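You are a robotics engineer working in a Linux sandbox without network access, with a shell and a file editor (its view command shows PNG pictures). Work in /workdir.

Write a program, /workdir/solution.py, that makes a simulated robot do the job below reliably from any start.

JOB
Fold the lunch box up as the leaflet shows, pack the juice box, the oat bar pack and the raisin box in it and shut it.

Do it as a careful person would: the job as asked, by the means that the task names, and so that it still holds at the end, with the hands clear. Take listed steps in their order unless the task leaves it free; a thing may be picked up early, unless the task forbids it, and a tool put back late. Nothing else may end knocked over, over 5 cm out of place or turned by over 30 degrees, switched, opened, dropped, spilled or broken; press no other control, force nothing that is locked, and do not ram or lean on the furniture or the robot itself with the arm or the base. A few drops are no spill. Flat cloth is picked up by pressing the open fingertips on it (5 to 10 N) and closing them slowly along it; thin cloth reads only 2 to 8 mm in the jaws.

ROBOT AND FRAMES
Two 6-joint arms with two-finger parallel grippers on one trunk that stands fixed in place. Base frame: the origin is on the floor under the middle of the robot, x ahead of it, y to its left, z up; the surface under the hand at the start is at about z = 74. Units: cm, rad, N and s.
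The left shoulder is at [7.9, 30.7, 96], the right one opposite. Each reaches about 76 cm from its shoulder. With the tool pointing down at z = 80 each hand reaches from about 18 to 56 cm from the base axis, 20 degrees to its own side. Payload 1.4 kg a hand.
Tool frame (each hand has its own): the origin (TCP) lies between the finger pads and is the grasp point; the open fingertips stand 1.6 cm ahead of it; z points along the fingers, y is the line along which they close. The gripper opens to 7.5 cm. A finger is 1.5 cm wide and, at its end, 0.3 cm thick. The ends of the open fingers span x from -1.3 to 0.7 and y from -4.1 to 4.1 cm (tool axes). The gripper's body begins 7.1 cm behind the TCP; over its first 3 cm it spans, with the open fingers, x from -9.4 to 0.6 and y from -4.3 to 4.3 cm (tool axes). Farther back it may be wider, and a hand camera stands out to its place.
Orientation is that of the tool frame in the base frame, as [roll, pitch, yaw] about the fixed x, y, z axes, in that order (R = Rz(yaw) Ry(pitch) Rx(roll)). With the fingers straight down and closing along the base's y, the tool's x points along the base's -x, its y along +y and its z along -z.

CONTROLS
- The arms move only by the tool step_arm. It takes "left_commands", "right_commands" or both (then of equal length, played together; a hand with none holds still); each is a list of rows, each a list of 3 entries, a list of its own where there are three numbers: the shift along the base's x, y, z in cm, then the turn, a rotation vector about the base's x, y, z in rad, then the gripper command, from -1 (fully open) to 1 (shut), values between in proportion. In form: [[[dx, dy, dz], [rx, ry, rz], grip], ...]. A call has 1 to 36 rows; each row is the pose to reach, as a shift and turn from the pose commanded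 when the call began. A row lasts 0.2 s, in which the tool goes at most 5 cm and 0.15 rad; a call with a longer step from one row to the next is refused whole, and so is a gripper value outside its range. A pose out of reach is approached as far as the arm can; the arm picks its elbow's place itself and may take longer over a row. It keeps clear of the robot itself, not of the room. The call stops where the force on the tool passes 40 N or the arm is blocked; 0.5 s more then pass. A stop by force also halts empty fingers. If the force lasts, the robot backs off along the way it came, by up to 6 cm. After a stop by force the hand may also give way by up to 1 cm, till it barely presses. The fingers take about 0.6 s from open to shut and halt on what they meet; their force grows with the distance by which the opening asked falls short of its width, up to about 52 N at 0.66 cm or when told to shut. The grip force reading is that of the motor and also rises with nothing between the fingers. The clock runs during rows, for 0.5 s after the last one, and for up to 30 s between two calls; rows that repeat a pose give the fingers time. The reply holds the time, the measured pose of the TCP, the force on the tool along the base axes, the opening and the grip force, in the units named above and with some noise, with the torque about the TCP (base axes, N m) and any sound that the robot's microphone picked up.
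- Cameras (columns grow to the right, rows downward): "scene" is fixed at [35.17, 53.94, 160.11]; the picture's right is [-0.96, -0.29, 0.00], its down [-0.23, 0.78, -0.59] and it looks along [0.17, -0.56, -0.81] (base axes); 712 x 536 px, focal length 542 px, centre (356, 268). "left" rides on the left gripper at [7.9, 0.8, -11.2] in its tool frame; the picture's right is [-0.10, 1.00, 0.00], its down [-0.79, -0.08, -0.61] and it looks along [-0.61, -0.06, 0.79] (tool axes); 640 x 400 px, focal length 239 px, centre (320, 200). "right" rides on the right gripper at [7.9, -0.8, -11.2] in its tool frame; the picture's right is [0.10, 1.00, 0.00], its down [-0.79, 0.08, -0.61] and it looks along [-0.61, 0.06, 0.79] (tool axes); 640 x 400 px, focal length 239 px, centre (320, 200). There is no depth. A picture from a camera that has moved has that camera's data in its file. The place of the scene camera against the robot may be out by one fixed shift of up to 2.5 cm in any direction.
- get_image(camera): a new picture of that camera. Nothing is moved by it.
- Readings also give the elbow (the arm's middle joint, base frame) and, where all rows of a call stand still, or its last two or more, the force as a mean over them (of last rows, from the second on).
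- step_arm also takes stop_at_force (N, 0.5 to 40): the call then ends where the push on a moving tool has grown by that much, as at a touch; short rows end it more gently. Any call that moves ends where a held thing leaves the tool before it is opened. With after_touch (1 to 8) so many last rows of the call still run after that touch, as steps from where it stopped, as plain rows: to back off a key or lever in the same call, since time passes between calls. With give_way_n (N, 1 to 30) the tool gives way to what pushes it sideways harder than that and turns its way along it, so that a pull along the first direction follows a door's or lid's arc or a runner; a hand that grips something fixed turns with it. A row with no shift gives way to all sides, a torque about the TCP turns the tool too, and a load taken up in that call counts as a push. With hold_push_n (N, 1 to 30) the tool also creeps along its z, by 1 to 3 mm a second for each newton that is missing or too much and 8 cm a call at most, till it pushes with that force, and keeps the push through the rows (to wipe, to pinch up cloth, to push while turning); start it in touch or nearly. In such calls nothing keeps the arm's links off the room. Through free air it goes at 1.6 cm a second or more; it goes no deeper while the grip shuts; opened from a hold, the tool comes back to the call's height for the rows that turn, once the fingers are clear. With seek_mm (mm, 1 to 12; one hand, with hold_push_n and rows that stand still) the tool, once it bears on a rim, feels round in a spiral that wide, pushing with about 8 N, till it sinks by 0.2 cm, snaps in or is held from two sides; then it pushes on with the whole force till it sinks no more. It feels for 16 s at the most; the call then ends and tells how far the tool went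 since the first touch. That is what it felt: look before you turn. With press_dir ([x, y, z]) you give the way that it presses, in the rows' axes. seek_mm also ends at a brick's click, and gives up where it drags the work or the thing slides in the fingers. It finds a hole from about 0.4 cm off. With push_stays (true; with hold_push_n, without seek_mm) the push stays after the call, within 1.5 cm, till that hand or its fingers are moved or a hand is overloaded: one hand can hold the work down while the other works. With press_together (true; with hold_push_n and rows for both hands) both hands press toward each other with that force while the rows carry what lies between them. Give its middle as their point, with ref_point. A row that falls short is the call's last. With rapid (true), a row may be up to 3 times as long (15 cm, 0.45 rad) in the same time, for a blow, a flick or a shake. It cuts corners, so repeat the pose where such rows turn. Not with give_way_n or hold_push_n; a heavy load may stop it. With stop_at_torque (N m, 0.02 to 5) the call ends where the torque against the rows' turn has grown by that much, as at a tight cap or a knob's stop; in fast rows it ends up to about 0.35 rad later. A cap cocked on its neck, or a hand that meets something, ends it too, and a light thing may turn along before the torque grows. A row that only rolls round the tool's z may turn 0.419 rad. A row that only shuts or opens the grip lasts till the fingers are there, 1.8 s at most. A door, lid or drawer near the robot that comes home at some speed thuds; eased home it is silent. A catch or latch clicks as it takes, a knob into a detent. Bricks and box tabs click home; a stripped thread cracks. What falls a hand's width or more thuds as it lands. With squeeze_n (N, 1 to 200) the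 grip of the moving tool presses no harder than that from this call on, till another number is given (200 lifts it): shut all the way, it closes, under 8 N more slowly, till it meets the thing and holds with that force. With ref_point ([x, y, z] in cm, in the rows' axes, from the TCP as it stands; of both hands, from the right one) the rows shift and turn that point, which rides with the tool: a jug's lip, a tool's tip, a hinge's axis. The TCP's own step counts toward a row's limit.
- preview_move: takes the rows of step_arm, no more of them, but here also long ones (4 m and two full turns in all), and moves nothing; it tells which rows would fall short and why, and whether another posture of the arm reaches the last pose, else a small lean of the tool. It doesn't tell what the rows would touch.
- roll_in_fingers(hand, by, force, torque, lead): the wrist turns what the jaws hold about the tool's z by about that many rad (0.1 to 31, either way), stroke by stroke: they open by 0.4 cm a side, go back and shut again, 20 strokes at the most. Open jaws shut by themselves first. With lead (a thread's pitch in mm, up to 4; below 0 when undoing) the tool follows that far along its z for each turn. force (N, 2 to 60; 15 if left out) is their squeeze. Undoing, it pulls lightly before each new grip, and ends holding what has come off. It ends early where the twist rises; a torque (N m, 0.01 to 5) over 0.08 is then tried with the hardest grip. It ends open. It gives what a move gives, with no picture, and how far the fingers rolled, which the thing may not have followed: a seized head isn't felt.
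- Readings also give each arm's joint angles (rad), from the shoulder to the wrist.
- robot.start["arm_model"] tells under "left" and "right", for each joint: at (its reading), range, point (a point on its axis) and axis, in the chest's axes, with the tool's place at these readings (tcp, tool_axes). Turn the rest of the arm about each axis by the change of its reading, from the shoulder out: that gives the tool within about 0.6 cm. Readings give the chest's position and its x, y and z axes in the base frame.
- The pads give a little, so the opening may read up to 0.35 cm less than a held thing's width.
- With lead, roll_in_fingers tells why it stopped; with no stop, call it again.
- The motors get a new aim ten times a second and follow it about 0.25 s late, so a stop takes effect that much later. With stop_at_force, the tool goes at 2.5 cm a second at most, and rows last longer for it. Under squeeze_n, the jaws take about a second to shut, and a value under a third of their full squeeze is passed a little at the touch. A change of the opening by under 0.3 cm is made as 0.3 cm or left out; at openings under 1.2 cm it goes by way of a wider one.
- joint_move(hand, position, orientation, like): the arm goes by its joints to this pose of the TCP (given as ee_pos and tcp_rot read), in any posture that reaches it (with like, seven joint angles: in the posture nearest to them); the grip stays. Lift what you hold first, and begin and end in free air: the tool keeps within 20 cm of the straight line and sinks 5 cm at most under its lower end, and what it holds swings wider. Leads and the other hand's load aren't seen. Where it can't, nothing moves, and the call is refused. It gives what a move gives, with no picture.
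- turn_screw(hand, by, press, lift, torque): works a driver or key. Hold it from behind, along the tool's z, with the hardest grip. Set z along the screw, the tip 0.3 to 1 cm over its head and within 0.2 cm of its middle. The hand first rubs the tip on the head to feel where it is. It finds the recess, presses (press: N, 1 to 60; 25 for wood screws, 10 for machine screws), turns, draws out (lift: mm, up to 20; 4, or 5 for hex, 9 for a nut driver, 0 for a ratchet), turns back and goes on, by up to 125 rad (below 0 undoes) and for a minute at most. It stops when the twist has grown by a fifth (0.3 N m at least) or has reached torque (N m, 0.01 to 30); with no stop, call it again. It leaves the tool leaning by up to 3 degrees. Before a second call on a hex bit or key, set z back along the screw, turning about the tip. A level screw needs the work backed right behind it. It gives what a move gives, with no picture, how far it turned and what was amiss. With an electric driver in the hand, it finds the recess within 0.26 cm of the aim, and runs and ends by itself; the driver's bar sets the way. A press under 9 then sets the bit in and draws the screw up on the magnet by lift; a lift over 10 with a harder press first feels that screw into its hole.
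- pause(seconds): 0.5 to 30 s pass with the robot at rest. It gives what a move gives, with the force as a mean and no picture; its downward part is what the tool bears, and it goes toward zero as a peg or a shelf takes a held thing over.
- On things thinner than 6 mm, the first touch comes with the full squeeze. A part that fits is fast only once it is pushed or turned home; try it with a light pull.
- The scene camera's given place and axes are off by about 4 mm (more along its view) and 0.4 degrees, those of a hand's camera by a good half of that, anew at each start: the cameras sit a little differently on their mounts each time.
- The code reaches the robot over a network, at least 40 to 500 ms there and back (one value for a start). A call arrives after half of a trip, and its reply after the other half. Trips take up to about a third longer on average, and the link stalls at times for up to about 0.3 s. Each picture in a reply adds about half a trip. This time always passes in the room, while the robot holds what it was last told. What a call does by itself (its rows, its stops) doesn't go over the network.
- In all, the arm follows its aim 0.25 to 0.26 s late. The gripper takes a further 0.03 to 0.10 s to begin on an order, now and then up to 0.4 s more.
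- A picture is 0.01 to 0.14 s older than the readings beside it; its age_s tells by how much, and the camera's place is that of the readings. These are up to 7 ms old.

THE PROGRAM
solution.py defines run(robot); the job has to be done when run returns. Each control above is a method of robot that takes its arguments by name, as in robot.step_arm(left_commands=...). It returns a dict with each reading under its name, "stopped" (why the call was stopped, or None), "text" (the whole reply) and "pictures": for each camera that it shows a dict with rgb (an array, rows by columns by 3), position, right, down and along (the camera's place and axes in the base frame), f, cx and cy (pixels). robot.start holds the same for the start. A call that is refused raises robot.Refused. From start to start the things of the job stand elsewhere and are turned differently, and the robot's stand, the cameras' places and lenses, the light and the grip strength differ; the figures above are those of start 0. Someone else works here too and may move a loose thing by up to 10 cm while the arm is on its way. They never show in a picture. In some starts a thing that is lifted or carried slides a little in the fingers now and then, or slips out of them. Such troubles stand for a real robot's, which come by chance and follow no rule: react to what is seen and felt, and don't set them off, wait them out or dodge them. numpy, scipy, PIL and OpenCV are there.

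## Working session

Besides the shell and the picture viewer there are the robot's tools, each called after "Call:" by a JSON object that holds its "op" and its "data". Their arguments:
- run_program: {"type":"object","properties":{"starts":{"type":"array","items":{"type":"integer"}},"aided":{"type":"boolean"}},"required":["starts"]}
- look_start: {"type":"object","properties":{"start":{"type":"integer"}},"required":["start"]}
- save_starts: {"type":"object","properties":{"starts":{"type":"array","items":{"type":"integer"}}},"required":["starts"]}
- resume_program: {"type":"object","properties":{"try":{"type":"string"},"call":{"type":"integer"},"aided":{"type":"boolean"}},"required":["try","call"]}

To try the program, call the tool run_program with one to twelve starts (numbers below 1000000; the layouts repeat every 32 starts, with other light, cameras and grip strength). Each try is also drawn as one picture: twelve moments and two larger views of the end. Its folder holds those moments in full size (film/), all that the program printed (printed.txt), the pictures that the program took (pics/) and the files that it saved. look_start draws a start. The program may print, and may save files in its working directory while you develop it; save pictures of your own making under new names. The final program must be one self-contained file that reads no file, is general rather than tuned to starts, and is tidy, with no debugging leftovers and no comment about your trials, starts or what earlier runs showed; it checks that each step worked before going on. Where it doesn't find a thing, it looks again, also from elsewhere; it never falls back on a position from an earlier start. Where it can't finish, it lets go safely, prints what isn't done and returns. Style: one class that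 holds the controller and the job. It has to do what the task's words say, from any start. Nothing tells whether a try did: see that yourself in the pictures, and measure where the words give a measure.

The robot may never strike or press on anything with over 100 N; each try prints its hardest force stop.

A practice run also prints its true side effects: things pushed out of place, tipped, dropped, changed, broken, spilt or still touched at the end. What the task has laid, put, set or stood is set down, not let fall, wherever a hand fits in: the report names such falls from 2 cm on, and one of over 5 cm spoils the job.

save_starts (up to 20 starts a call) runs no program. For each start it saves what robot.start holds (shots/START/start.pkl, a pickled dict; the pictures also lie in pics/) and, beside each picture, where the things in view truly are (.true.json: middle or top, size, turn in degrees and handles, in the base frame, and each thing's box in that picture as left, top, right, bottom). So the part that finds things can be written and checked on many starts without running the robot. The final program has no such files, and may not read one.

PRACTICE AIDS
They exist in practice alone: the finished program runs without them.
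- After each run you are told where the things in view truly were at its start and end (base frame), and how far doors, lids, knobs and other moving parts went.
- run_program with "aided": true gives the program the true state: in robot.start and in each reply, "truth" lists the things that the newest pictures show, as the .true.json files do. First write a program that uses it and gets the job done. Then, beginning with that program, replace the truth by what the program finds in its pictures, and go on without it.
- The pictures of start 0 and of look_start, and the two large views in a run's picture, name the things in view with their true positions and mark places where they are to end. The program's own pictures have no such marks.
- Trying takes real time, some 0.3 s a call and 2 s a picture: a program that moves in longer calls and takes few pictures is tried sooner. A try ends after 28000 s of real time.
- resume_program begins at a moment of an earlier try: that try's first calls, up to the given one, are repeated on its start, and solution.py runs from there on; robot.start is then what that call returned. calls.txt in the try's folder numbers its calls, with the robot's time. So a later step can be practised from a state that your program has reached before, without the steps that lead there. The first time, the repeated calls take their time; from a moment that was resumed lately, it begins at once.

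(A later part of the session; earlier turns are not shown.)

```bash
cd /workdir; cat src/d_job.py src/e_fold.py src/z_dev.py; cat dev/f4.py
```

```text
    # ------------------------------------------------------------ getting ready

    def calibrate(self):
        """Look at the flat blank from several postures of each arm."""
        middle = self.at(0, 4)
        for hand in HANDS:
            self.move({hand: [self.parked(hand)]})
        for hand in HANDS:
            views = []
            for shift, height, facing in ((0, 17, 0), (4, 11, 65), (-4, 12, -65), (-8, 8, 0)):
                spot = middle + (0, -4 * SIGN[hand] * 0 + shift, height)
                spot = spot + heading(bearing(shoulder(hand) - spot)) * max(0, np.linalg.norm((spot - shoulder(hand))[:2]) - 50)
                outward = bearing(spot - shoulder(hand))
                self.move({hand: [self.within_reach(hand, Aim(spot, tool_axes(outward + facing, outward, 12), OPEN))]}, rest=3)
                views.append(self.picture(hand))
                self.measure(hand, views[-1])
            self.find_fingertips(hand, views)
            self.move({hand: [self.parked(hand)]})

    @staticmethod
    def parked(hand):
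        return Aim(np.array([26.0, 36.0 * SIGN[hand], TABLE + 20]), tool_axes(0), OPEN)

    # ------------------------------------------------------------ holding and sliding the card

    def press(self, aims, force, height=9):
        """Put each hand's shut fingers on its aim and press down."""
        self.move({hand: self.route(hand, raised(aim, 1.5), height) for hand, aim in aims.items()})
        self.move({hand: [aim] for hand, aim in aims.items()}, speed=1)
        self.move({hand: [aim._replace(push=-force * UP)] for hand, aim in aims.items()}, speed=2)

    def room_for(self, hand, aim, other, folds):
        """How far a hand stays from the spheres `other`, the table, and the card at each of the angles `folds`."""
        balls = self.balls(hand, aim)
        over_table = (balls[:, 2] - balls[:, 3])[np.linalg.norm(balls[:, :3] - self.in_box_frame(aim.tip), axis=1) > 3].min()
        return min(gap_between(balls, other), 2 * min(gap_to_card(balls, angles) for angles in folds) + 1, over_table + 2)

    def best_hold(self, hand, spots, work, folds):
        """The aim on one of `spots` that keeps clearest of the other hand at the aims `work`, and its room."""
        other, aims = np.vstack([self.balls(OTHER[hand], aim) for aim in work]), []
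        for spot, facing, towards, lean in product(spots, (-90, -60, -30, 0, 30, 60), (-30, 0, 30, 60), (12, 24, 34, 44)):
            tip = self.at(*spot, 0.2)
            outward = bearing(tip - shoulder(hand))
            aims.append(Aim(tip, tool_axes(outward - SIGN[hand] * facing, outward - SIGN[hand] * towards, lean)))
        rooms = [(aim, self.room_for(hand, aim, other, folds)) for aim in aims if self.can_reach(hand, aim)]
        return max(rooms, key=lambda pair: min(pair[1], 4) - pair[0].axes[2, 2], default=(None, 0))

    def hold_down(self, hand, best, room, force):
        """Press the card to the table for the other hand's work."""
        print('   pin', best and (self.in_box_frame(best.tip), round(room, 2), round(bearing(-best.axes[:, 0])), round(bearing(best.axes[:, 2])), round(np.degrees(np.arccos(-best.axes[2, 2])))))
        if room < 1.8:
            raise Failed("there is no room to hold the card down")
        self.park(OTHER[hand])
        self.press({hand: best}, force)
        self.st(hand)

    def release(self, hand):
        self.park(OTHER[hand])
        self.let_go([hand])
        self.park(hand)

    def park(self, *hands):
        self.move({hand: self.route(hand, self.parked(hand), 12) for hand in hands})

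    def let_go(self, hands, height=9):
        aims = {hand: self.aim[hand]._replace(push=NO_PUSH) for hand in hands}
        self.move({hand: [aim, raised(aim, TABLE + height - aim.tip[2])] for hand, aim in aims.items()}, speed=2)

    def sliding_track(self, hand, tips):
        """Aims for a fingertip along `tips`, as far as the hand can follow them."""
        tracks = []
        for facing in (0, -45, -90):
            tracks.append([])
            for tip in tips:
                aims = (Aim(tip, tool_axes(facing * SIGN[hand], bearing(tip - shoulder(hand)), lean)) for lean in (15, 10, 5, 0, 20, 25, 30, 35))
                aim = next((aim for aim in aims if self.can_reach(hand, aim)), None)
                if aim is None or tip[0] < self.edge + 2.5 or np.linalg.norm((tip - shoulder(hand))[:2]) < 24:
                    break
                tracks[-1].append(aim)
        return max(tracks, key=len)

    def slide(self, shift, spin):
        """With a fingertip on each of two far-apart panels, shift and turn the blank as far as the hands can."""
        middle, parts, tracks = self.at(0, MIDDLE), np.linspace(0, 1, 13), {hand: [] for hand in HANDS}
        for panel, axes in zip(PANELS, panel_frames(self.angles)[0]):
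            spot = self.at(*panel.outline.mean(0), 0.2)
            tips = [middle + part * shift + turn(2, np.radians(part * spin)) @ (spot - middle) for part in parts]
            for hand in HANDS if np.ptp(panel.outline, axis=0).min() > 3 and axes[2, 2] > 0.99 else ():
                tracks[hand].append([(aim, spheres(hand, aim)) for aim in self.sliding_track(hand, tips)])

        def merit(pair):
            fits = [np.linalg.norm(a.tip - b.tip) > 22 and a.tip[1] > b.tip[1] + 8 and gap_between(p, q) > 2.5 for (a, p), (b, q) in zip(*pair)]
            steps = (fits + [False]).index(False)
            return steps, steps and np.linalg.norm(pair[0][0][0].tip - pair[1][0][0].tip)

        pair = max(((a, b) for a in tracks["left"] for b in tracks["right"]), key=merit)
        steps = merit(pair)[0]
        if steps < 2:
            return False
        paths = {hand: [aim for aim, _ in track[:steps]] for hand, track in zip(HANDS, pair)}
        self.press({hand: path[0] for hand, path in paths.items()}, SLIDE_PRESS)
        before = np.array([self.where(hand)[0] for hand in HANDS])
        self.drag(paths)
        after = np.array([self.where(hand)[0] for hand in HANDS])
        self.let_go(HANDS, 12)
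        turned = wrap(bearing(after[0] - after[1]) - bearing(before[0] - before[1]))
        self.state[BOX[:2]] = (after.mean(0) + turn(2, np.radians(turned)) @ (self.at(0, 0) - before.mean(0)))[:2]
        self.state[BOX[2]] = wrap(self.state[BOX[2]] + turned)
        self.loosen(1.5, 3 + 0.1 * abs(turned))
        return True

    def drag(self, paths):
        """Draw pressing fingertips along their paths, and pull harder where they trail at the end."""
        pulls = {}
        for hand, path in paths.items():
            ways = np.diff([aim.tip for aim in path], axis=0)
            pulls[hand] = [aim._replace(push=SLIDE_PRESS * (0.45 * way / (np.linalg.norm(way) + 0.03) - UP)) for aim, way in zip(path[1:], ways)]
        self.move(pulls, speed=1.5, rest=1)

    # ------------------------------------------------------------ folding

    @staticmethod
    def swing(panel, along, radius, angle, drop=0.0):
        """The spot (box frame) `angle` degrees round a hinge that lies on the table."""
        _, hinge, outward, _ = PANELS[panel]
        c, s = np.cos(np.radians(angle)), np.sin(np.radians(angle))
        return (*(hinge + along * np.abs(outward[::-1]) + radius * c * outward), radius * s - drop)

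    def edge_aim(self, hand, panel, along, facing, radius, angle=0, inward=0.0, down=0.0):
        """An aim for the open hand's outer finger, with its pad on a panel's edge."""
        outward = np.append(PANELS[panel].outward, 0)
        push = -inward * (np.cos(np.radians(angle)) * outward + np.sin(np.radians(angle)) * UP) - down * UP
        box, opening = turn(2, np.radians(self.state[BOX[2]])), OPEN - angle / 15
        axes = leaning(bearing(-outward), UNDERCUT) @ tool_axes(facing, facing, angle / 3)
        offset = np.sign(axes[:, 1] @ outward) * opening / 2 * ACROSS
        return self.within_reach(hand, Aim(self.at(*self.swing(panel, along, radius, angle, 0.1)), box @ axes, opening, box @ push, offset))

    def catch_edge(self, hand, panel, along, length, facing):
        """Lift a flat panel by the friction of a finger pad on its edge; the gap that this leaves gives a second stroke its hold."""
        aim = partial(self.edge_aim, hand, panel, along, facing)
        self.travel(hand, raised(aim(length + 1), 5), rest=2)
        self.look(hand)
        for force in (9, 10, 8):
            for arc in ([(angle, force) for angle in (0, 8, 16, 24, 32)], [(angle, force - max(1, angle / 10)) for angle in (0, 10, 20, 35, 50, 60)]):
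                self.move({hand: [raised(aim(length + 1), 1)]})
                self.move({hand: [aim(length + 1, 0, 0, 1.5), aim(length - 0.3, 0, 0, 1.5), aim(length - 0.3, 0, arc[0][1], 1.5)]}, speed=0.6)
                self.move({hand: [aim(length - 0.3, angle, push, -min(angle / 5, 2)) for angle, push in arc]}, speed=0.6)
                self.st(hand); self.peek('', hand)
                self.move({hand: [aim(length - 0.3, arc[-1][0]), raised(aim(length + 1.5, 20), 1)]}, speed=1.5)
            self.move({hand: [raised(aim(length + 1), 6)]}, rest=2)
            self.expect(CREASES[panel], 25, 12)
            self.loosen(0.4, 1)
            if self.look(hand) and self.angles[panel] > 15:
                return
        raise Failed("a panel's edge could not be lifted")

    def carry_aim(self, hand, panel, along, posture, radius, angle, drop=0.0, force=0.0):
        """An aim for the shut fingers, with their side against a panel."""
        outward, a = np.append(PANELS[panel].outward, 0), np.radians(angle)
        spot = self.swing(panel, along, radius, angle, drop) + 0.35 * max(0, np.sin(a + np.pi / 4)) * outward
        return self.pose(hand, spot, *posture, push=force * (np.cos(a) * UP - np.sin(a) * outward))

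    def folded(self, panel, *angles):
        return [np.where(np.arange(len(PANELS)) == panel, angle, self.angles) for angle in angles]

    def fold_up(self, panel, length, catch_at, carry_at, spots, angle):
        """Raise a flat panel with the left hand while the right holds the card down at one of `spots`."""
        posture = -90, -90, 20
        work = [self.edge_aim("left", panel, catch_at, -90, length, a) for a in (0, 60)]
        work += [raised(work[0], 6)] + [self.carry_aim("left", panel, carry_at, posture, length - 1.7, a) for a in (30, 60, 100, angle)]
        self.hold_down("right", *self.best_hold("right", spots, work, self.folded(panel, 90, angle - 8)), 24)
        if self.angles[panel] < 8:
            self.catch_edge("left", panel, catch_at, length, -90)
        self.crease("left", panel, carry_at, length, angle, posture, 2)
        self.release("right")

    def crease(self, hand, panel, along, length, angle, posture, wait):
        """Carry a panel that stands off the table `angle` degrees round its hinge and let it spring back."""
        aim, start = partial(self.carry_aim, hand, panel, along, posture), self.angles[panel]

        def carrying(angle):
            return aim(length - 0.7, angle, 1.1, 1.5) if angle < 80 else aim(length - 1.7, angle, 0, 2.2)

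        outside = aim(length + 1, start, 1.3)
        self.move({hand: [raised(outside, 5)._replace(opening=self.aim[hand].opening), raised(outside, 5), outside]})
        arc = [carrying(a) for a in np.linspace(start, angle, int((angle - start) / 10))]
        self.move({hand: arc}, speed=0.7)
        self.wait(wait)
        self.st(hand); self.peek('held', hand)
        rest = 0.53 * angle
        back = [aim(length - 1.7, a) for a in np.linspace(angle, rest - 12, 5)]
        clear = aim(length + 1, rest - 25)
        self.move({hand: back + [clear, raised(clear, 5)]}, speed=1.5, rest=2)
        self.expect(CREASES[panel], rest, 8)
        self.loosen(0.3, 1)
        self.look(hand)

    def ear_aim(self, s, t, way, angle, opening=0.0):
        """An aim with the fingers astride the top of an ear that stands at `angle`; `way` says which way round."""
        turns, shifts = panel_frames(self.folded(EAR[s, t], angle)[0])
        axes = turn(2, np.radians(self.state[BOX[2]])) @ turns[EAR[s, t]]
        x, z = axes @ (0, way * t, 0), axes @ (-s, 0, 0)
        spot = turns[EAR[s, t]] @ (s * 12.7, t * (10.6 + 0.4 * way), 0) + shifts[EAR[s, t]]
        return Aim(self.at(*spot), np.c_[x, np.cross(z, x), z], opening)

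    def plan_ear(self, s, t):
        """The hand and the way round for twisting an ear that leave the most room to hold the card down."""
        plans = []
        for hand, way in product(HANDS, (-1, 1)):
            work = [self.ear_aim(s, t, way, angle, 2) for angle in (max(8, self.angles[EAR[s, t]]), 50, 100, 155)]
            if all(self.can_reach(hand, aim) for aim in work):
                spots = list(product((-5, 0, 5), (-10, -17) if hand == "left" else (10, 18)))
                plans.append((self.best_hold(OTHER[hand], spots, work + [raised(work[0], 5)], [self.angles]), hand, way))
        print('   plans', [(round(p[0][1], 1), *p[1:]) for p in plans])
        return max(plans, key=lambda plan: plan[0][1], default=((None, 0), None, None))

    def fold_ear(self, s, t):
        """Grip an ear and twist it so far round its hinge that it springs back to a right angle."""
        hold, hand, way = self.plan_ear(s, t)
        self.hold_down(OTHER[hand], *hold, 14)
        ear, aim = EAR[s, t], partial(self.ear_aim, s, t, way)
        start = max(8, self.angles[ear])
        self.travel(hand, raised(aim(start, 4.5), 5), rest=2)
        self.look(hand)
        astride = aim(start, 4.5)._replace(tip=aim(self.angles[ear]).tip)
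        self.move({hand: [raised(astride, 3), astride, aim(start)]}, speed=1.5, rest=2)
        self.st(hand); self.peek('gripped', hand)
        self.move({hand: [aim(angle) for angle in np.linspace(start, 155, 12)]}, speed=1, rest=10)
        self.st(hand); self.peek('held', hand)
        self.move({hand: [aim(angle) for angle in np.linspace(155, 90, 6)] + [aim(90, 2.5), raised(aim(90, 2.5), 6)]}, speed=1.5, rest=2)
        self.expect(CREASES[ear], 88, 6)
        self.cov[CREASES[SIDE[s]], CREASES[SIDE[s]]] += 2**2
        self.loosen(0.2, 1)
        self.look(hand)
        self.release(OTHER[hand])

    def wall_aim(self, v, w, opening=0.0, inward=0.0, up=0.0):
        """An aim for the right hand's leading finger behind the inner wall."""
        return self.pose("right", (-6, v, w), 0, 90, 45, opening, np.array([0, inward, up]))._replace(offset=opening / 2 * ACROSS)

    def roll_aim(self, front, roll, outer, force):
        """An aim for the right hand with one finger on the inner wall and the other at `outer` (v, w)."""
        angles = np.zeros(len(PANELS))
        angles[[FRONT, RIM, INNER]] = front, roll / 4, 3 * roll / 4
        turns, shifts = panel_frames(angles)
        inner = turns[INNER] @ (-6, -17.6, -0.1) + shifts[INNER]
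        span = inner[1:] - outer
        aim = self.pose("right", inner, 0, 90, np.degrees(np.arctan2(span[1], span[0])), np.linalg.norm(span), force * turns[INNER][:, 2])
        return aim._replace(offset=aim.opening / 2 * ACROSS)

    def insist(self, hand, aims, most):
        """Go through `aims`, pushing harder, with up to `most` N, wherever the tip trails."""
        extra = NO_PUSH
        for aim in aims:
            for _ in range(4):
                push = aim.push + extra
                push = push * min(1, most / np.linalg.norm(push))
                self.move({hand: [aim._replace(push=push)]}, speed=0.8)
                miss = aim.tip - self.where(hand, aim.offset)[0]
                extra = push - aim.push + 1.2 * miss
                if np.linalg.norm(miss) < 0.5 or np.linalg.norm(aim.push + extra) > most + 1:
                    break
            print('   push', self.aim[hand].push); self.st(hand); self.peek('', hand)

    def fold_front(self):
        """Raise the front wall, roll the inner wall over the ears and press its tabs home."""
        work = [self.edge_aim("right", FRONT, 0, 0, 12.8), self.wall_aim(-11, 7.5, 6), self.roll_aim(85, 85, (-8.5, 3.5), 1), self.roll_aim(90, 160, (-7, 2.2), 1)]
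        work += [raised(work[-1], 7), self.seat_aim(0)]
        self.hold_down("left", *self.best_hold("left", list(product((-2, 0, 2), (1.5, 3))), work, [self.angles]), 24)
        aim = partial(self.edge_aim, "right", FRONT, 0, 0)
        self.travel("right", raised(aim(13.8), 5), rest=2)
        self.look("right")
        self.move({"right": [raised(aim(13.8), 1)]})
        self.move({"right": [aim(13.8, 0, 0, 1.5), aim(12.5, 0, 0, 1.5), aim(12.5, 0, 6, 1.5)]}, speed=0.6)
        self.move({"right": [aim(12.3, angle, 6, -min(angle / 3, 2)) for angle in (0, 6, 12, 20, 28, 36)]}, speed=0.6)
        self.st("right"); self.peek('', "right")
        self.move({"right": [aim(12.3, 36), raised(aim(14.5, 15), 1), raised(aim(14.5), 7)]}, speed=1.5, rest=2)
        self.expect(CREASES[[FRONT, RIM, INNER]], (3, 5, 22), (5, 2, 12))
        self.look("right")
        self.mark('caught')
        self.roll_front()

    def seat_aim(self, tilt, height=1.0, force=0.0):
        aim = self.pose("right", (-6, -6.5, height), 0, 180, tilt, 0.7, -force * UP)
        palm = np.array([-8, 0, -8.0])
        return aim._replace(tip=aim.tip + aim.axes @ palm, offset=palm)

    def roll_front(self):
        turns, shifts = panel_frames(self.angles)
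        _, v, w = turns[INNER] @ (0, -19.52, 0) + shifts[INNER]
        outside, under = self.wall_aim(v - 1.5, max(0.1, w - 1.6)), self.wall_aim(v + 0.8, max(0.1, w - 1.6), 0, 0.7)
        self.move({"right": [raised(outside, 4), outside, under]}, speed=2)
        self.move({"right": [self.wall_aim(*args) for args in ((-15.5, 4.5, 0, 0.8, 1.2), (-13, 6.3, 3, 1.2, 1.2), (-10.5, 7.4, 6, 1.5, 0.7), (-6.5, 7.8, 6, 1.5, 0))]}, speed=0.8)
        self.st("right"); self.peek('up', "right")
        steps = ((78, 70, (-9.3, 4), 1), (82, 85, (-8.7, 3.5), 2), (85, 100, (-8.2, 3.3), 2), (87, 115, (-8, 3.2), 2), (88, 130, (-7.6, 2.8), 2), (89, 145, (-7.3, 2.5), 2), (90, 160, (-7, 2.2), 1))
        self.insist("right", [self.roll_aim(*args) for args in steps], 10)
        self.move({"right": [self.seat_aim(0)]}, speed=1, rest=2)
        self.st("right"); self.peek('pinch', "right")
        self.mark('pinched')


import pickle, os, time
np.set_printoptions(precision=1, suppress=True, linewidth=220)
TRUE_NAMES = {SIDE[-1]:'left side',SIDE[1]:'right side',EAR[-1,-1]:'left front ear',EAR[-1,1]:'left back ear',EAR[1,-1]:'right front ear',EAR[1,1]:'right back ear',FRONT:'front wall',RIM:'wall top',INNER:'inner wall',BACK:'back wall',LID:'lid',WING[-1]:'left lid wing',WING[1]:'right lid wing',FLAP:'lid flap'}
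SHORT = {SIDE[-1]:'S-',SIDE[1]:'S+',EAR[-1,-1]:'Ef-',EAR[-1,1]:'Eb-',EAR[1,-1]:'Ef+',EAR[1,1]:'Eb+',FRONT:'F',RIM:'R',INNER:'I',BACK:'B',LID:'L',WING[-1]:'W-',WING[1]:'W+',FLAP:'Fl'}
class Spy:
    def __init__(s, robot):
        s.robot=robot; s.start=robot.start; s.Refused=robot.Refused; s.n=0; s.T={}; s.fresh={}; s.note(robot.start); s.t=0
    def note(s, r):
        if r.get('truth'):
            s.fresh={t['name'].replace('lunch box ',''):t for t in r['truth']}; s.T.update(s.fresh)
        s.t=r.get('time',getattr(s,'t',0))
        extra={k:v for k,v in r.items() if not(k.startswith(('left_','right_','chest','left joints','right joints')) or k in('text','time','pictures','truth','arm_model')) and v}
        if extra: print('   !', s.n, str(extra).replace('hand out of reach, approached as far as the arm can','')[:200])
        return r
    def __getattr__(s, name):
        def call(**kw):
            s.n+=1; return s.note(getattr(s.robot,name)(**kw))
        return call
class Dev(LunchBoxJob):
    use_truth=False; quiet=False; shown={}
    def __init__(s, robot, resume=None):
        spy=Spy(robot); s.log=[]
        if resume:
            d=pickle.load(open(resume,'rb')); spy.n=d.pop('n'); spy.T=d.pop('T'); s.gains={c:np.float32([.96,1,1.04]) for c in('scene',*HANDS)}; s.__dict__.update(d); s.robot=spy; s.aim={h:Aim(*a[:4],*([a[4] if np.ndim(a[4]) else a[4]*ACROSS] if len(a)>4 else [])) for h,a in s.aim.items()}
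        else: super().__init__(spy)
    def mark(s, name):
        d={k:v for k,v in s.__dict__.items() if k not in('robot','log')}; d['n']=s.robot.n; d['T']=s.robot.T; d['aim']={h:tuple(a) for h,a in s.aim.items()}
        pickle.dump(d,open(f'ck_{name}.pkl','wb')); print('==',name,'call',s.robot.n,'t',s.robot.t)
    def true_angles(s): return {i:s.robot.fresh[n]['now'] for i,n in TRUE_NAMES.items() if n in s.robot.fresh}
    def measure(s, camera, view):
        ta=s.true_angles(); rec=dict(n=s.robot.n,camera=camera,view=view,state=s.state.copy(),cov=s.cov.copy(),truth=dict(s.robot.fresh),cit=s.camera_in_tool); s.log.append(rec)
        if s.use_truth:
            for i,a in ta.items(): s.expect(CREASES[i],a,.7)
        fit_box.debug=None; before=s.state[BOX].copy()
        f=super().measure(camera, view); rec['after']=s.state.copy(); rec['dbg']=fit_box.debug
        b=s.robot.fresh.get('lunch box')
        if not s.quiet or not f:
            dbg=fit_box.debug
            print(' look',s.robot.n,camera[0],'%d/%d'%(dbg[1].sum(),dbg[2].sum()) if dbg else '', 'box' if f else 'BAD',s.state[BOX].round(1),b and '(%s %s %s t%s)'%(*b['centre'][:2],b['yaw'],b['tilt']),
              ' '.join('%s%.0f'%(SHORT[i]+'=',s.angles[i])+('(%.0f)'%ta[i] if i in ta and abs(ta[i]-s.angles[i])>1.5 else '') for i in SHORT if abs(s.angles[i]-rec['state'][CREASES[i]])>1.5 or abs(ta.get(i,s.angles[i])-s.angles[i])>3))
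        return f
    def peek(s, tag='', camera='scene'):
        s.robot.get_image(camera=camera); b=s.robot.fresh.get('lunch box')
        print(' peek',s.robot.n,tag,b and '(%s %s %s t%s)'%(*b['centre'][:2],b['yaw'],b['tilt']),' '.join('%s=%.0f'%(SHORT[i],a) for i,a in s.true_angles().items() if abs(a-s.shown.get(i,0))>1.5)); s.shown=s.true_angles()
    def st(s, h, tag=''):
        tip,ax=s.where(h,s.aim[h].offset); print('  ',tag,h[0],'aim',s.in_box_frame(s.aim[h].tip),'err',tip-s.aim[h].tip,'F',s.reading[h+'_wrist_force'],'w',s.reading[h+'_gripper_width'])
    def save(s):
        for r in s.log: r['view']=r['view']._replace(rgb=cv2.imencode('.png',np.clip(r['view'].rgb,0,255).astype(np.uint8))[1]) if r['view'].rgb.ndim==3 else r['view']
        pickle.dump([dict(r,view=tuple(r['view'])) for r in s.log],open('log.pkl','wb'))
def run(robot):
    j=Dev(robot,'/workdir/runs/039_start22/ck_ears.pkl'); j.use_truth=True; j.edge=19
    try:
        j.slide(np.array([39,5,TABLE])-j.at(0,0),-j.state[BOX[2]]); j.park('right'); j.move({'left':[j.pose('left',(0,0,18),0,0,10,OPEN)]},rest=3); j.look('left')
        j.mark('slid')
        j.fold_front()
        for t in (8,14,20,26):
            j.move({'right':[j.seat_aim(t)]},speed=1,rest=1); j.st('right'); j.peek(t,'right')
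        for F in (8,14,20,26):
            j.move({'right':[j.seat_aim(22,1,F)]},speed=1,rest=1); j.st('right'); j.peek(F,'right')
        j.peek('','left'); j.peek()
        j.move({'right':[j.seat_aim(22)._replace(opening=2),j.seat_aim(22,9)._replace(opening=2)]},speed=1.5,rest=1); j.peek('','right')
    finally: j.save()
```

```bash
cd /workdir; cat src/b_vis.py; ls shots/22 shots/22/pics; python3 -c "
import json
d=json.load(open('shots/22/pics/000_scene.true.json'))
for t in d if isinstance(d,list) else d.get('things',d): print(t)
"; cat runs/052*/printed.txt | tail -60; cat dev/off.py
```

```text
# ---------------------------------------------------------------- pictures

# A picture with its camera's place, axes (right, down, along), focal length and centre.
View = namedtuple("View", "rgb eye axes focal centre")
TABLE_WARMTH, TABLE_GREENNESS = -0.2, 0.05


def project(view, points):
    local = (points - view.eye) @ view.axes
    return local[..., :2] / np.maximum(local[..., 2:], 1.0) * view.focal + view.centre


def read_at(image, pixels):
    pixels = pixels.astype(np.float32)
    return cv2.remap(image, pixels[..., 0], pixels[..., 1], cv2.INTER_LINEAR)


def blur(image, sigma):
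    return cv2.GaussianBlur(image.astype(np.float32), (0, 0), sigma)


def grow(mask, size):
    return cv2.dilate(mask.astype(np.uint8), np.ones((size, size))) > 0


def tints(rgb, sigma):
    """Warmth (red against blue), greenness and lightness, all as logarithms."""
    red, green, blue = np.log(blur(rgb, sigma) + 10).transpose(2, 0, 1)
    return red - blue, green - (red + blue) / 2, (red + green + blue) / 3


def white_balance(rgb):
    """The gains that give the table, the bluest large thing in a picture, a standard colour."""
    warmth, greenness, light = tints(rgb, 3)
    lit = light > np.log(60)
    table = lit & (warmth < np.percentile(warmth[lit], 3) + 0.08)
    warm, green = TABLE_WARMTH - np.median(warmth[table]), TABLE_GREENNESS - np.median(greenness[table])
    return np.exp([warm / 2, green, -warm / 2]).astype(np.float32)


def search_box(view, angles, xs, ys, yaws):
    """The pose, out of a grid, at which the most free edges have card inside and table outside; and that share."""
    warmth = tints(view.rgb, 1.5)[0]
    card = np.clip((warmth - 0.25) / 0.15, 0, 1) - np.clip((0.02 - warmth) / 0.1, 0, 1)
    free = np.flatnonzero(SAMPLES[:, 1] == 0)[::3]
    points, inward = folded_samples(angles)[0][free], (panel_frames(angles)[0][SAMPLE_PANEL[free]][:, :, :2] @ SAMPLES[free, 6:8, None])[..., 0]
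    places = np.array([(x, y, TABLE) for x in xs for y in ys])
    scores = []
    for yaw in yaws:
        inside, outside = (read_at(card, project(view, places[:, None] + (points + d * inward) @ turn(2, np.radians(yaw)).T)) for d in (1.5, -1.5))
        scores.append((inside - outside + np.minimum(inside, 0)).mean(1) / 2)
    k, i = np.unravel_index(np.argmax(scores), np.shape(scores))
    return np.append(places[i, :2], yaws[k]), scores[k][i]


def edge_maps(rgb):
    """Edge direction (as a doubled angle), edge strength, how far to trust it, and where the grippers are not."""
    warmth, _, light = tints(rgb, 0.7)
    tensor = 0
    for channel in (light, 0.6 * warmth):
        gx, gy = cv2.Scharr(channel, -1, 1, 0) / 32, cv2.Scharr(channel, -1, 0, 1) / 32
        tensor = tensor + np.dstack([gx * gx - gy * gy, 2 * gx * gy])
    tensor = blur(tensor, 1.0)
    energy = np.linalg.norm(tensor, axis=2) + 1e-12
    gripper = (light < np.log(85)) & (np.abs(blur(warmth, 1.5) - 0.05) < 0.16)
    clear = ~grow(~grow(~gripper, 5), 9)
    trust = energy / (energy + 0.025**2) * clear * grow(blur(warmth, 1.0) > 0.27, 7)
    return tensor / energy[..., None], np.sqrt(energy), trust.astype(np.float32), clear.astype(np.float32)


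Fit = namedtuple("Fit", "change information matched expected")


def fit_box(view, angles, cov, hands):
    """Fit the folded outline to a picture taken from `view` (box frame); the spheres `hands` hide parts of it.

    The unknowns, with the prior `cov`, are the camera's turn and shift and the change of each crease.
    Returns them with their information matrix, and each panel's matched and expected edge points.
    """
    direction, strength, trust, clear = edge_maps(view.rgb)
    rng, prior = np.random.default_rng(0), np.linalg.inv(cov)

    def edges(x):
        moved = view._replace(eye=view.eye + x[3:6], axes=matrix_of(x[:3]) @ view.axes)
        points, along = folded_samples(angles + x[6:])
        pixels = project(moved, points)
        return pixels, project(moved, points + 0.3 * along) - pixels, points

    def linearise(x):
        pixels, along, points = edges(x)
        length = np.linalg.norm(along, axis=1)
        keep = in_sight(angles + x[6:], points, view.eye + x[3:6]) & ~behind(hands, points, view.eye) & (length > 0.25)
        keep &= ((pixels > 2) & (pixels < np.array(trust.shape[::-1]) - 3)).all(1)
        normal = (along[keep] / length[keep, None])[:, ::-1] * [1, -1]
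        slope = jacobian(lambda y: (edges(y)[0][keep] * normal).sum(1), x, 1e-3)
        doubled = np.c_[normal[:, 0] ** 2 - normal[:, 1] ** 2, 2 * normal[:, 0] * normal[:, 1]]
        return pixels[keep], normal, doubled[:, None], slope, keep

    x, spread = np.zeros(len(cov)), cov
    for sigma in (7, 5, 4, 3, 2):  # coarse: sample the unknowns on ever sharper edge maps
        pixels, normal, doubled, slope, keep = linearise(x)
        if len(pixels) < 20:
            return None
        across = pixels[:, None] + np.arange(-60, 61)[:, None] * normal[:, None]
        profile = (read_at(blur(direction * trust[..., None], sigma) * sigma / 2, across) * doubled).sum(2)
        mean = np.zeros(len(x))
        for _ in range(3):
            tries = mean + rng.standard_normal((1500, len(x))) @ np.linalg.cholesky(spread).T
            score = profile[np.arange(len(pixels)), np.clip(np.rint(tries @ slope.T).astype(int) + 60, 0, 120)].sum(1)
            best = tries[np.argsort(((x + tries) @ prior * (x + tries)).sum(1) - score)[:100]]
            mean, spread = best[:30].mean(0), 0.8 * np.cov(best.T) + 0.25 * spread
        x = x + mean
    offsets = np.arange(-8, 8.1, 0.5)
    for reach in (5, 4, 3, 2.5, 2, 2):  # fine: robust least squares on the nearest edges
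        pixels, normal, doubled, slope, keep = linearise(x)
        if len(pixels) < 20:
            return None
        across = pixels[:, None] + offsets[:, None] * normal[:, None]
        edge, aligned = read_at(strength, across), np.clip((read_at(direction, across) * doubled).sum(2), 0, 1)
        peak = (edge >= np.roll(edge, 1, 1)) & (edge > np.roll(edge, -1, 1)) & (np.abs(offsets) < 8)
        score = read_at(trust, across) * aligned**3 * peak * np.exp(-0.5 * (offsets / reach) ** 2)
        rows, k = np.arange(len(pixels)), score.argmax(1)
        before, at, after = edge[rows, k - 1], edge[rows, k], edge[rows, k + 1]
        miss = offsets[k] + 0.25 * np.clip((before - after) / np.minimum(before - 2 * at + after, -1e-9), -1, 1)
        step = np.zeros(len(x))
        for _ in range(4):
            weight = score[rows, k] / (1 + (2.5 * (miss - slope @ step) / reach) ** 2) / 2.5**2
            information = slope.T @ (slope * weight[:, None])
            step = np.linalg.solve(information + prior, slope.T @ (weight * miss) - prior @ x)
        x = x + step
    matched = (score[rows, k] > 0.3) & (np.abs(miss - slope @ step) < 1.6)
    expected = matched | ((read_at(clear, pixels[None])[0] > 0.5) & (SAMPLES[keep, 1] == 0))
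    fit_box.debug = (edges(x)[0][keep], matched, expected)
    return Fit(x, information, *(np.bincount(SAMPLE_PANEL[keep], m, len(PANELS)) for m in (matched, expected)))


shots/22:
pics
start.pkl

shots/22/pics:
000_left.json
000_left.png
000_left.true.json
000_right.json
000_right.png
000_right.true.json
000_scene.json
000_scene.png
000_scene.true.json
{'name': 'lunch box', 'centre': [38.9, 14.1, 74.1], 'size': [17.2, 13.4, 0.2], 'yaw': 13.0, 'tilt': 0, 'foot_top_z': [74.0, 74.2], 'box': [303, 272, 397, 334]}
{'name': 'juice box', 'centre': [52.2, -18.5, 75.5], 'size': [8.5, 4.2, 3.0], 'yaw': -35.0, 'tilt': 0, 'foot_top_z': [74.0, 77.0], 'box': [296, 164, 331, 198]}
{'name': 'lunch box inside', 'top': [38.9, 14.2, 74.2], 'size': [14.6, 10.1], 'yaw': 13.0}
{'name': 'oat bar pack', 'centre': [36.4, -24.3, 74.9], 'size': [10.5, 3.2, 1.8], 'yaw': -127.0, 'tilt': 0, 'foot_top_z': [74.0, 75.8], 'box': [387, 163, 405, 172]}
{'name': 'raisin box', 'centre': [22.9, -16.9, 75.0], 'size': [6.0, 4.0, 2.0], 'yaw': 37.0, 'tilt': 0, 'foot_top_z': [74.0, 76.0], 'box': [424, 187, 456, 212]}
{'name': 'lunch box left side', 'centre': [27.5, 11.4, 74.1], 'moves': 'turns', 'axis': [-0.22, 0.97, 0.0], 'pivot': [30.5, 12.1, 74.1], 'now': -0.0, 'shut_open': [90.0, 0.0], 'box': [389, 271, 429, 327]}
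{'name': 'lunch box left front ear', 'centre': [29.6, 2.3, 74.1], 'handles': [[31.3, 0.3, 74.1]], 'moves': 'turns', 'axis': [-0.97, -0.22, 0.0], 'pivot': [28.9, 5.1, 74.1], 'now': -0.0, 'shut_open': [90.0, 0.0], 'box': [387, 250, 418, 273]}
{'name': 'lunch box left back ear', 'centre': [25.4, 20.6, 74.1], 'handles': [[26.1, 23.1, 74.1]], 'moves': 'turns', 'axis': [0.97, 0.22, 0.0], 'pivot': [26.0, 17.7, 74.1], 'now': 0.0, 'shut_open': [90.0, 0.0], 'box': [397, 325, 432, 355]}
{'name': 'lunch box front wall', 'centre': [41.1, 4.5, 74.1], 'moves': 'turns', 'axis': [-0.97, -0.22, 0.0], 'pivot': [40.4, 7.5, 74.1], 'now': -0.0, 'shut_open': [90.0, 0.0], 'box': [303, 249, 389, 277]}
{'name': 'lunch box back wall', 'centre': [36.7, 23.6, 74.1], 'moves': 'turns', 'axis': [0.97, 0.22, 0.0], 'pivot': [37.4, 20.6, 74.1], 'now': -0.0, 'shut_open': [90.0, 0.0], 'box': [303, 328, 401, 364]}
{'name': 'lunch box wall top', 'centre': [41.9, 1.2, 74.1], 'moves': 'turns', 'axis': [-0.97, -0.22, 0.0], 'pivot': [41.8, 1.5, 74.1], 'now': -0.0, 'shut_open': [90.0, 0.0], 'box': [304, 248, 384, 254]}
{'name': 'lunch box inner wall', 'centre': [42.6, -2.0, 74.1], 'handles': [[43.1, -4.2, 74.1]], 'moves': 'turns', 'axis': [-0.97, -0.22, 0.0], 'pivot': [41.9, 1.0, 74.1], 'now': -0.0, 'shut_open': [90.0, 0.0], 'box': [304, 228, 384, 252]}
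{'name': 'lunch box right side', 'centre': [50.3, 16.7, 74.1], 'moves': 'turns', 'axis': [0.22, -0.97, 0.0], 'pivot': [47.3, 16.0, 74.1], 'now': -0.0, 'shut_open': [90.0, 0.0], 'box': [270, 278, 303, 334]}
{'name': 'lunch box left lid wing', 'centre': [24.2, 30.8, 74.1], 'handles': [[21.5, 31.9, 74.1]], 'moves': 'turns', 'axis': [-0.22, 0.97, 0.0], 'pivot': [26.5, 31.0, 74.1], 'now': 0.0, 'shut_open': [90.0, 0.0], 'box': [399, 360, 439, 424]}
{'name': 'lunch box lid', 'centre': [34.6, 32.8, 74.1], 'moves': 'turns', 'axis': [0.97, 0.22, 0.0], 'pivot': [36.0, 26.6, 74.1], 'now': 0.0, 'shut_open': [90.0, 0.0], 'box': [305, 358, 409, 434]}
{'name': 'lunch box right front ear', 'centre': [52.4, 7.5, 74.1], 'handles': [[52.5, 5.2, 74.1]], 'moves': 'turns', 'axis': [-0.97, -0.22, 0.0], 'pivot': [51.8, 10.4, 74.1], 'now': -0.0, 'shut_open': [90.0, 0.0], 'box': [273, 256, 302, 280]}
 look 192 l 220/248 box [39.4  7.3 -0.2] (39.3 7.4 0.0 t0) 
== slid call 192 t 506.7
   pin (array([-0. ,  3. ,  0.2]), np.float64(2.41), 57, -60, 24)
    l aim [-0.   3.   0.2] err [-0.7  0.4 -0.6] F [-1.3, -1.3, 23.1] w 0.0
 look 198 r 144/187 box [39.3  7.4 -0.1] (39.4 7.4 0.0 t0) 
    r aim [ -0.  -16.7   7.1] err [ 0.   2.2 -0.1] F [2.1, -0.6, 0.5] w 5.24
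 peek 202  (39.4 7.4 0.0 t0) S-=82 S+=78 Ef-=86 Eb-=86 Ef+=86 Eb+=86 F=13 R=38 I=23
 look 204 r 161/214 box [39.3  7.4 -0.1] (39.4 7.4 0.0 t0) F=0 R=15 I=7
== caught call 204 t 533.4
    r aim [-6.  -6.5  7.8] err [-0.   0.3  0.3] F [1.2, -1.7, 0.1] w 5.96
 peek 207 up (39.4 7.4 0.0 t0) Ef-=88 Ef+=88 F=84 R=26 I=13
   push [ 0.   0.5 -0.8]
    r aim [-6.  -4.4  8.9] err [-0.  -0.2 -0.4] F [-0.2, -1.9, 1.1] w 6.95
 peek 209  (39.4 7.4 0.0 t0) Ef-=96 Ef+=96 F=91
   push [ 0.   0.7 -1.5]
    r aim [-6.  -3.4  7.7] err [-0.  -0.2 -0.1] F [-1.3, -2.0, 2.8] w 6.95
 peek 211  (39.4 7.4 0.0 t0) Ef-=118 Ef+=109 F=94 R=39 I=20
   push [ 0.1  0.4 -1.4]
    r aim [-6.  -2.9  6.5] err [0.  0.2 0.4] F [-3.4, -1.4, 2.7] w 6.16
 peek 213  (39.4 7.4 0.0 t0) S-=77 S+=77 Ef-=133 Ef+=133 F=102 R=42 I=22
   push [-0.1 -1.3 -6.5]
    r aim [-6.  -2.9  5.2] err [0.1 0.2 1.2] F [-1.2, -1.8, 11.3] w 5.58
 peek 218  (39.4 7.4 0.0 t0) S-=78 S+=78 Ef-=141 Ef+=141 F=103 I=25
   push [-0.3 -2.6 -9.7]
    r aim [-6.  -3.3  4.2] err [0.2 0.5 2.2] F [-2.6, -2.0, 16.8] w 4.54
 peek 221  (39.4 7.4 0.0 t0) Ef-=143 Ef+=143
   push [-0.5 -2.8 -9.6]
    r aim [-6.  -4.   3.3] err [0.1 1.2 3. ] F [-0.3, -1.8, 19.1] w 3.47
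 peek 223  (39.4 7.4 0.0 t0) 
   push [-0.5 -2.8 -9.6]
    r aim [-6.  -4.9  2.7] err [0.3 1.3 3.4] F [0.2, 0.3, 23.1] w 2.3
 peek 225  (39.4 7.4 0.0 t0) Ef-=147 Ef+=147
    r aim [ 2.  -6.5  9. ] err [0.4 2.5 4. ] F [-2.9, 1.1, 13.0] w 0.65
 peek 227 pinch (39.4 7.4 0.0 t0) S-=62 S+=62 Ef-=155 Ef+=155 F=125 R=39 I=13
== pinched call 227 t 558.8
    r aim [ 3.  -6.5  7.8] err [0.3 2.4 4.1] F [-1.7, 1.8, 11.7] w 0.67
 peek 229 8 (39.4 7.4 0.0 t0) S-=61 S+=61 Ef-=153 Ef+=153
    r aim [ 3.7 -6.5  6.8] err [0.4 2.4 4.2] F [-0.9, 3.2, 12.4] w 0.67
 peek 231 14 (39.4 7.4 0.0 t0) 
    r aim [ 4.3 -6.5  5.8] err [0.3 2.4 4.2] F [5.4, 6.0, 14.1] w 0.67
 peek 233 20 (39.4 7.4 0.0 t0) 
    r aim [ 4.4 -6.8  5.4] err [0.4 2.3 4.2] F [2.1, 5.2, 11.5] w 0.67
 peek 235 26 (39.4 7.4 0.0 t0) 
    r aim [ 4.3 -6.6  5.7] err [0.3 2.2 3.7] F [2.7, 1.5, 18.6] w 0.68
 peek 237 8 (39.4 7.4 0.0 t0) 
    r aim [ 4.3 -6.6  5.7] err [0.2 2.  3.4] F [7.0, 3.6, 22.3] w 0.68
 peek 239 14 (39.4 7.4 0.0 t0) I=10
    r aim [ 4.3 -6.6  5.7] err [0.2 2.1 2.9] F [6.4, 3.8, 26.1] w 0.68
 peek 241 20 (39.4 7.4 0.0 t0) S-=56 S+=56 Ef-=155 Ef+=155 F=130 R=37 I=8
    r aim [ 4.3 -6.6  5.7] err [-0.2  2.4 -0.8] F [4.0, 5.9, 22.4] w 0.68
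 peek 243 26 (39.3 7.2 0.0 t0) S-=30 S+=31 Ef-=172 Ef+=172 F=166 R=-8 I=-12
 peek 244  (39.3 7.2 0.0 t0) 
 peek 245  (39.3 7.2 0.0 t0) 
 peek 247  (39.3 7.2 0.0 t0) S-=37 S+=37 F=164 I=-7
import pickle,json,glob,sys,time
src=''.join(open(f).read() for f in sorted(glob.glob('/workdir/src/[a-x]_*.py'))+['/workdir/src/z_dev.py'])
exec(compile(src,'sol','exec'))
POSES=pickle.load(open('/workdir/dev/poses.pkl','rb'))
def start(k): return pickle.load(open(f'/workdir/shots/{k}/start.pkl','rb'))
def truepose(k): p=POSES[k]; return np.array([p[0],p[1],np.degrees(p[2])])
class Fake:
    def __init__(s,k): s.start=start(k); s.Refused=Exception
def rundir(n): return sorted(glob.glob('/workdir/runs/%03d_*'%n))
def load_log(d):
    L=pickle.load(open(d+'/log.pkl','rb'))
    for r in L: v=r['view']; r['view']=View(cv2.imdecode(v[0],1),*v[1:])
    return L
```

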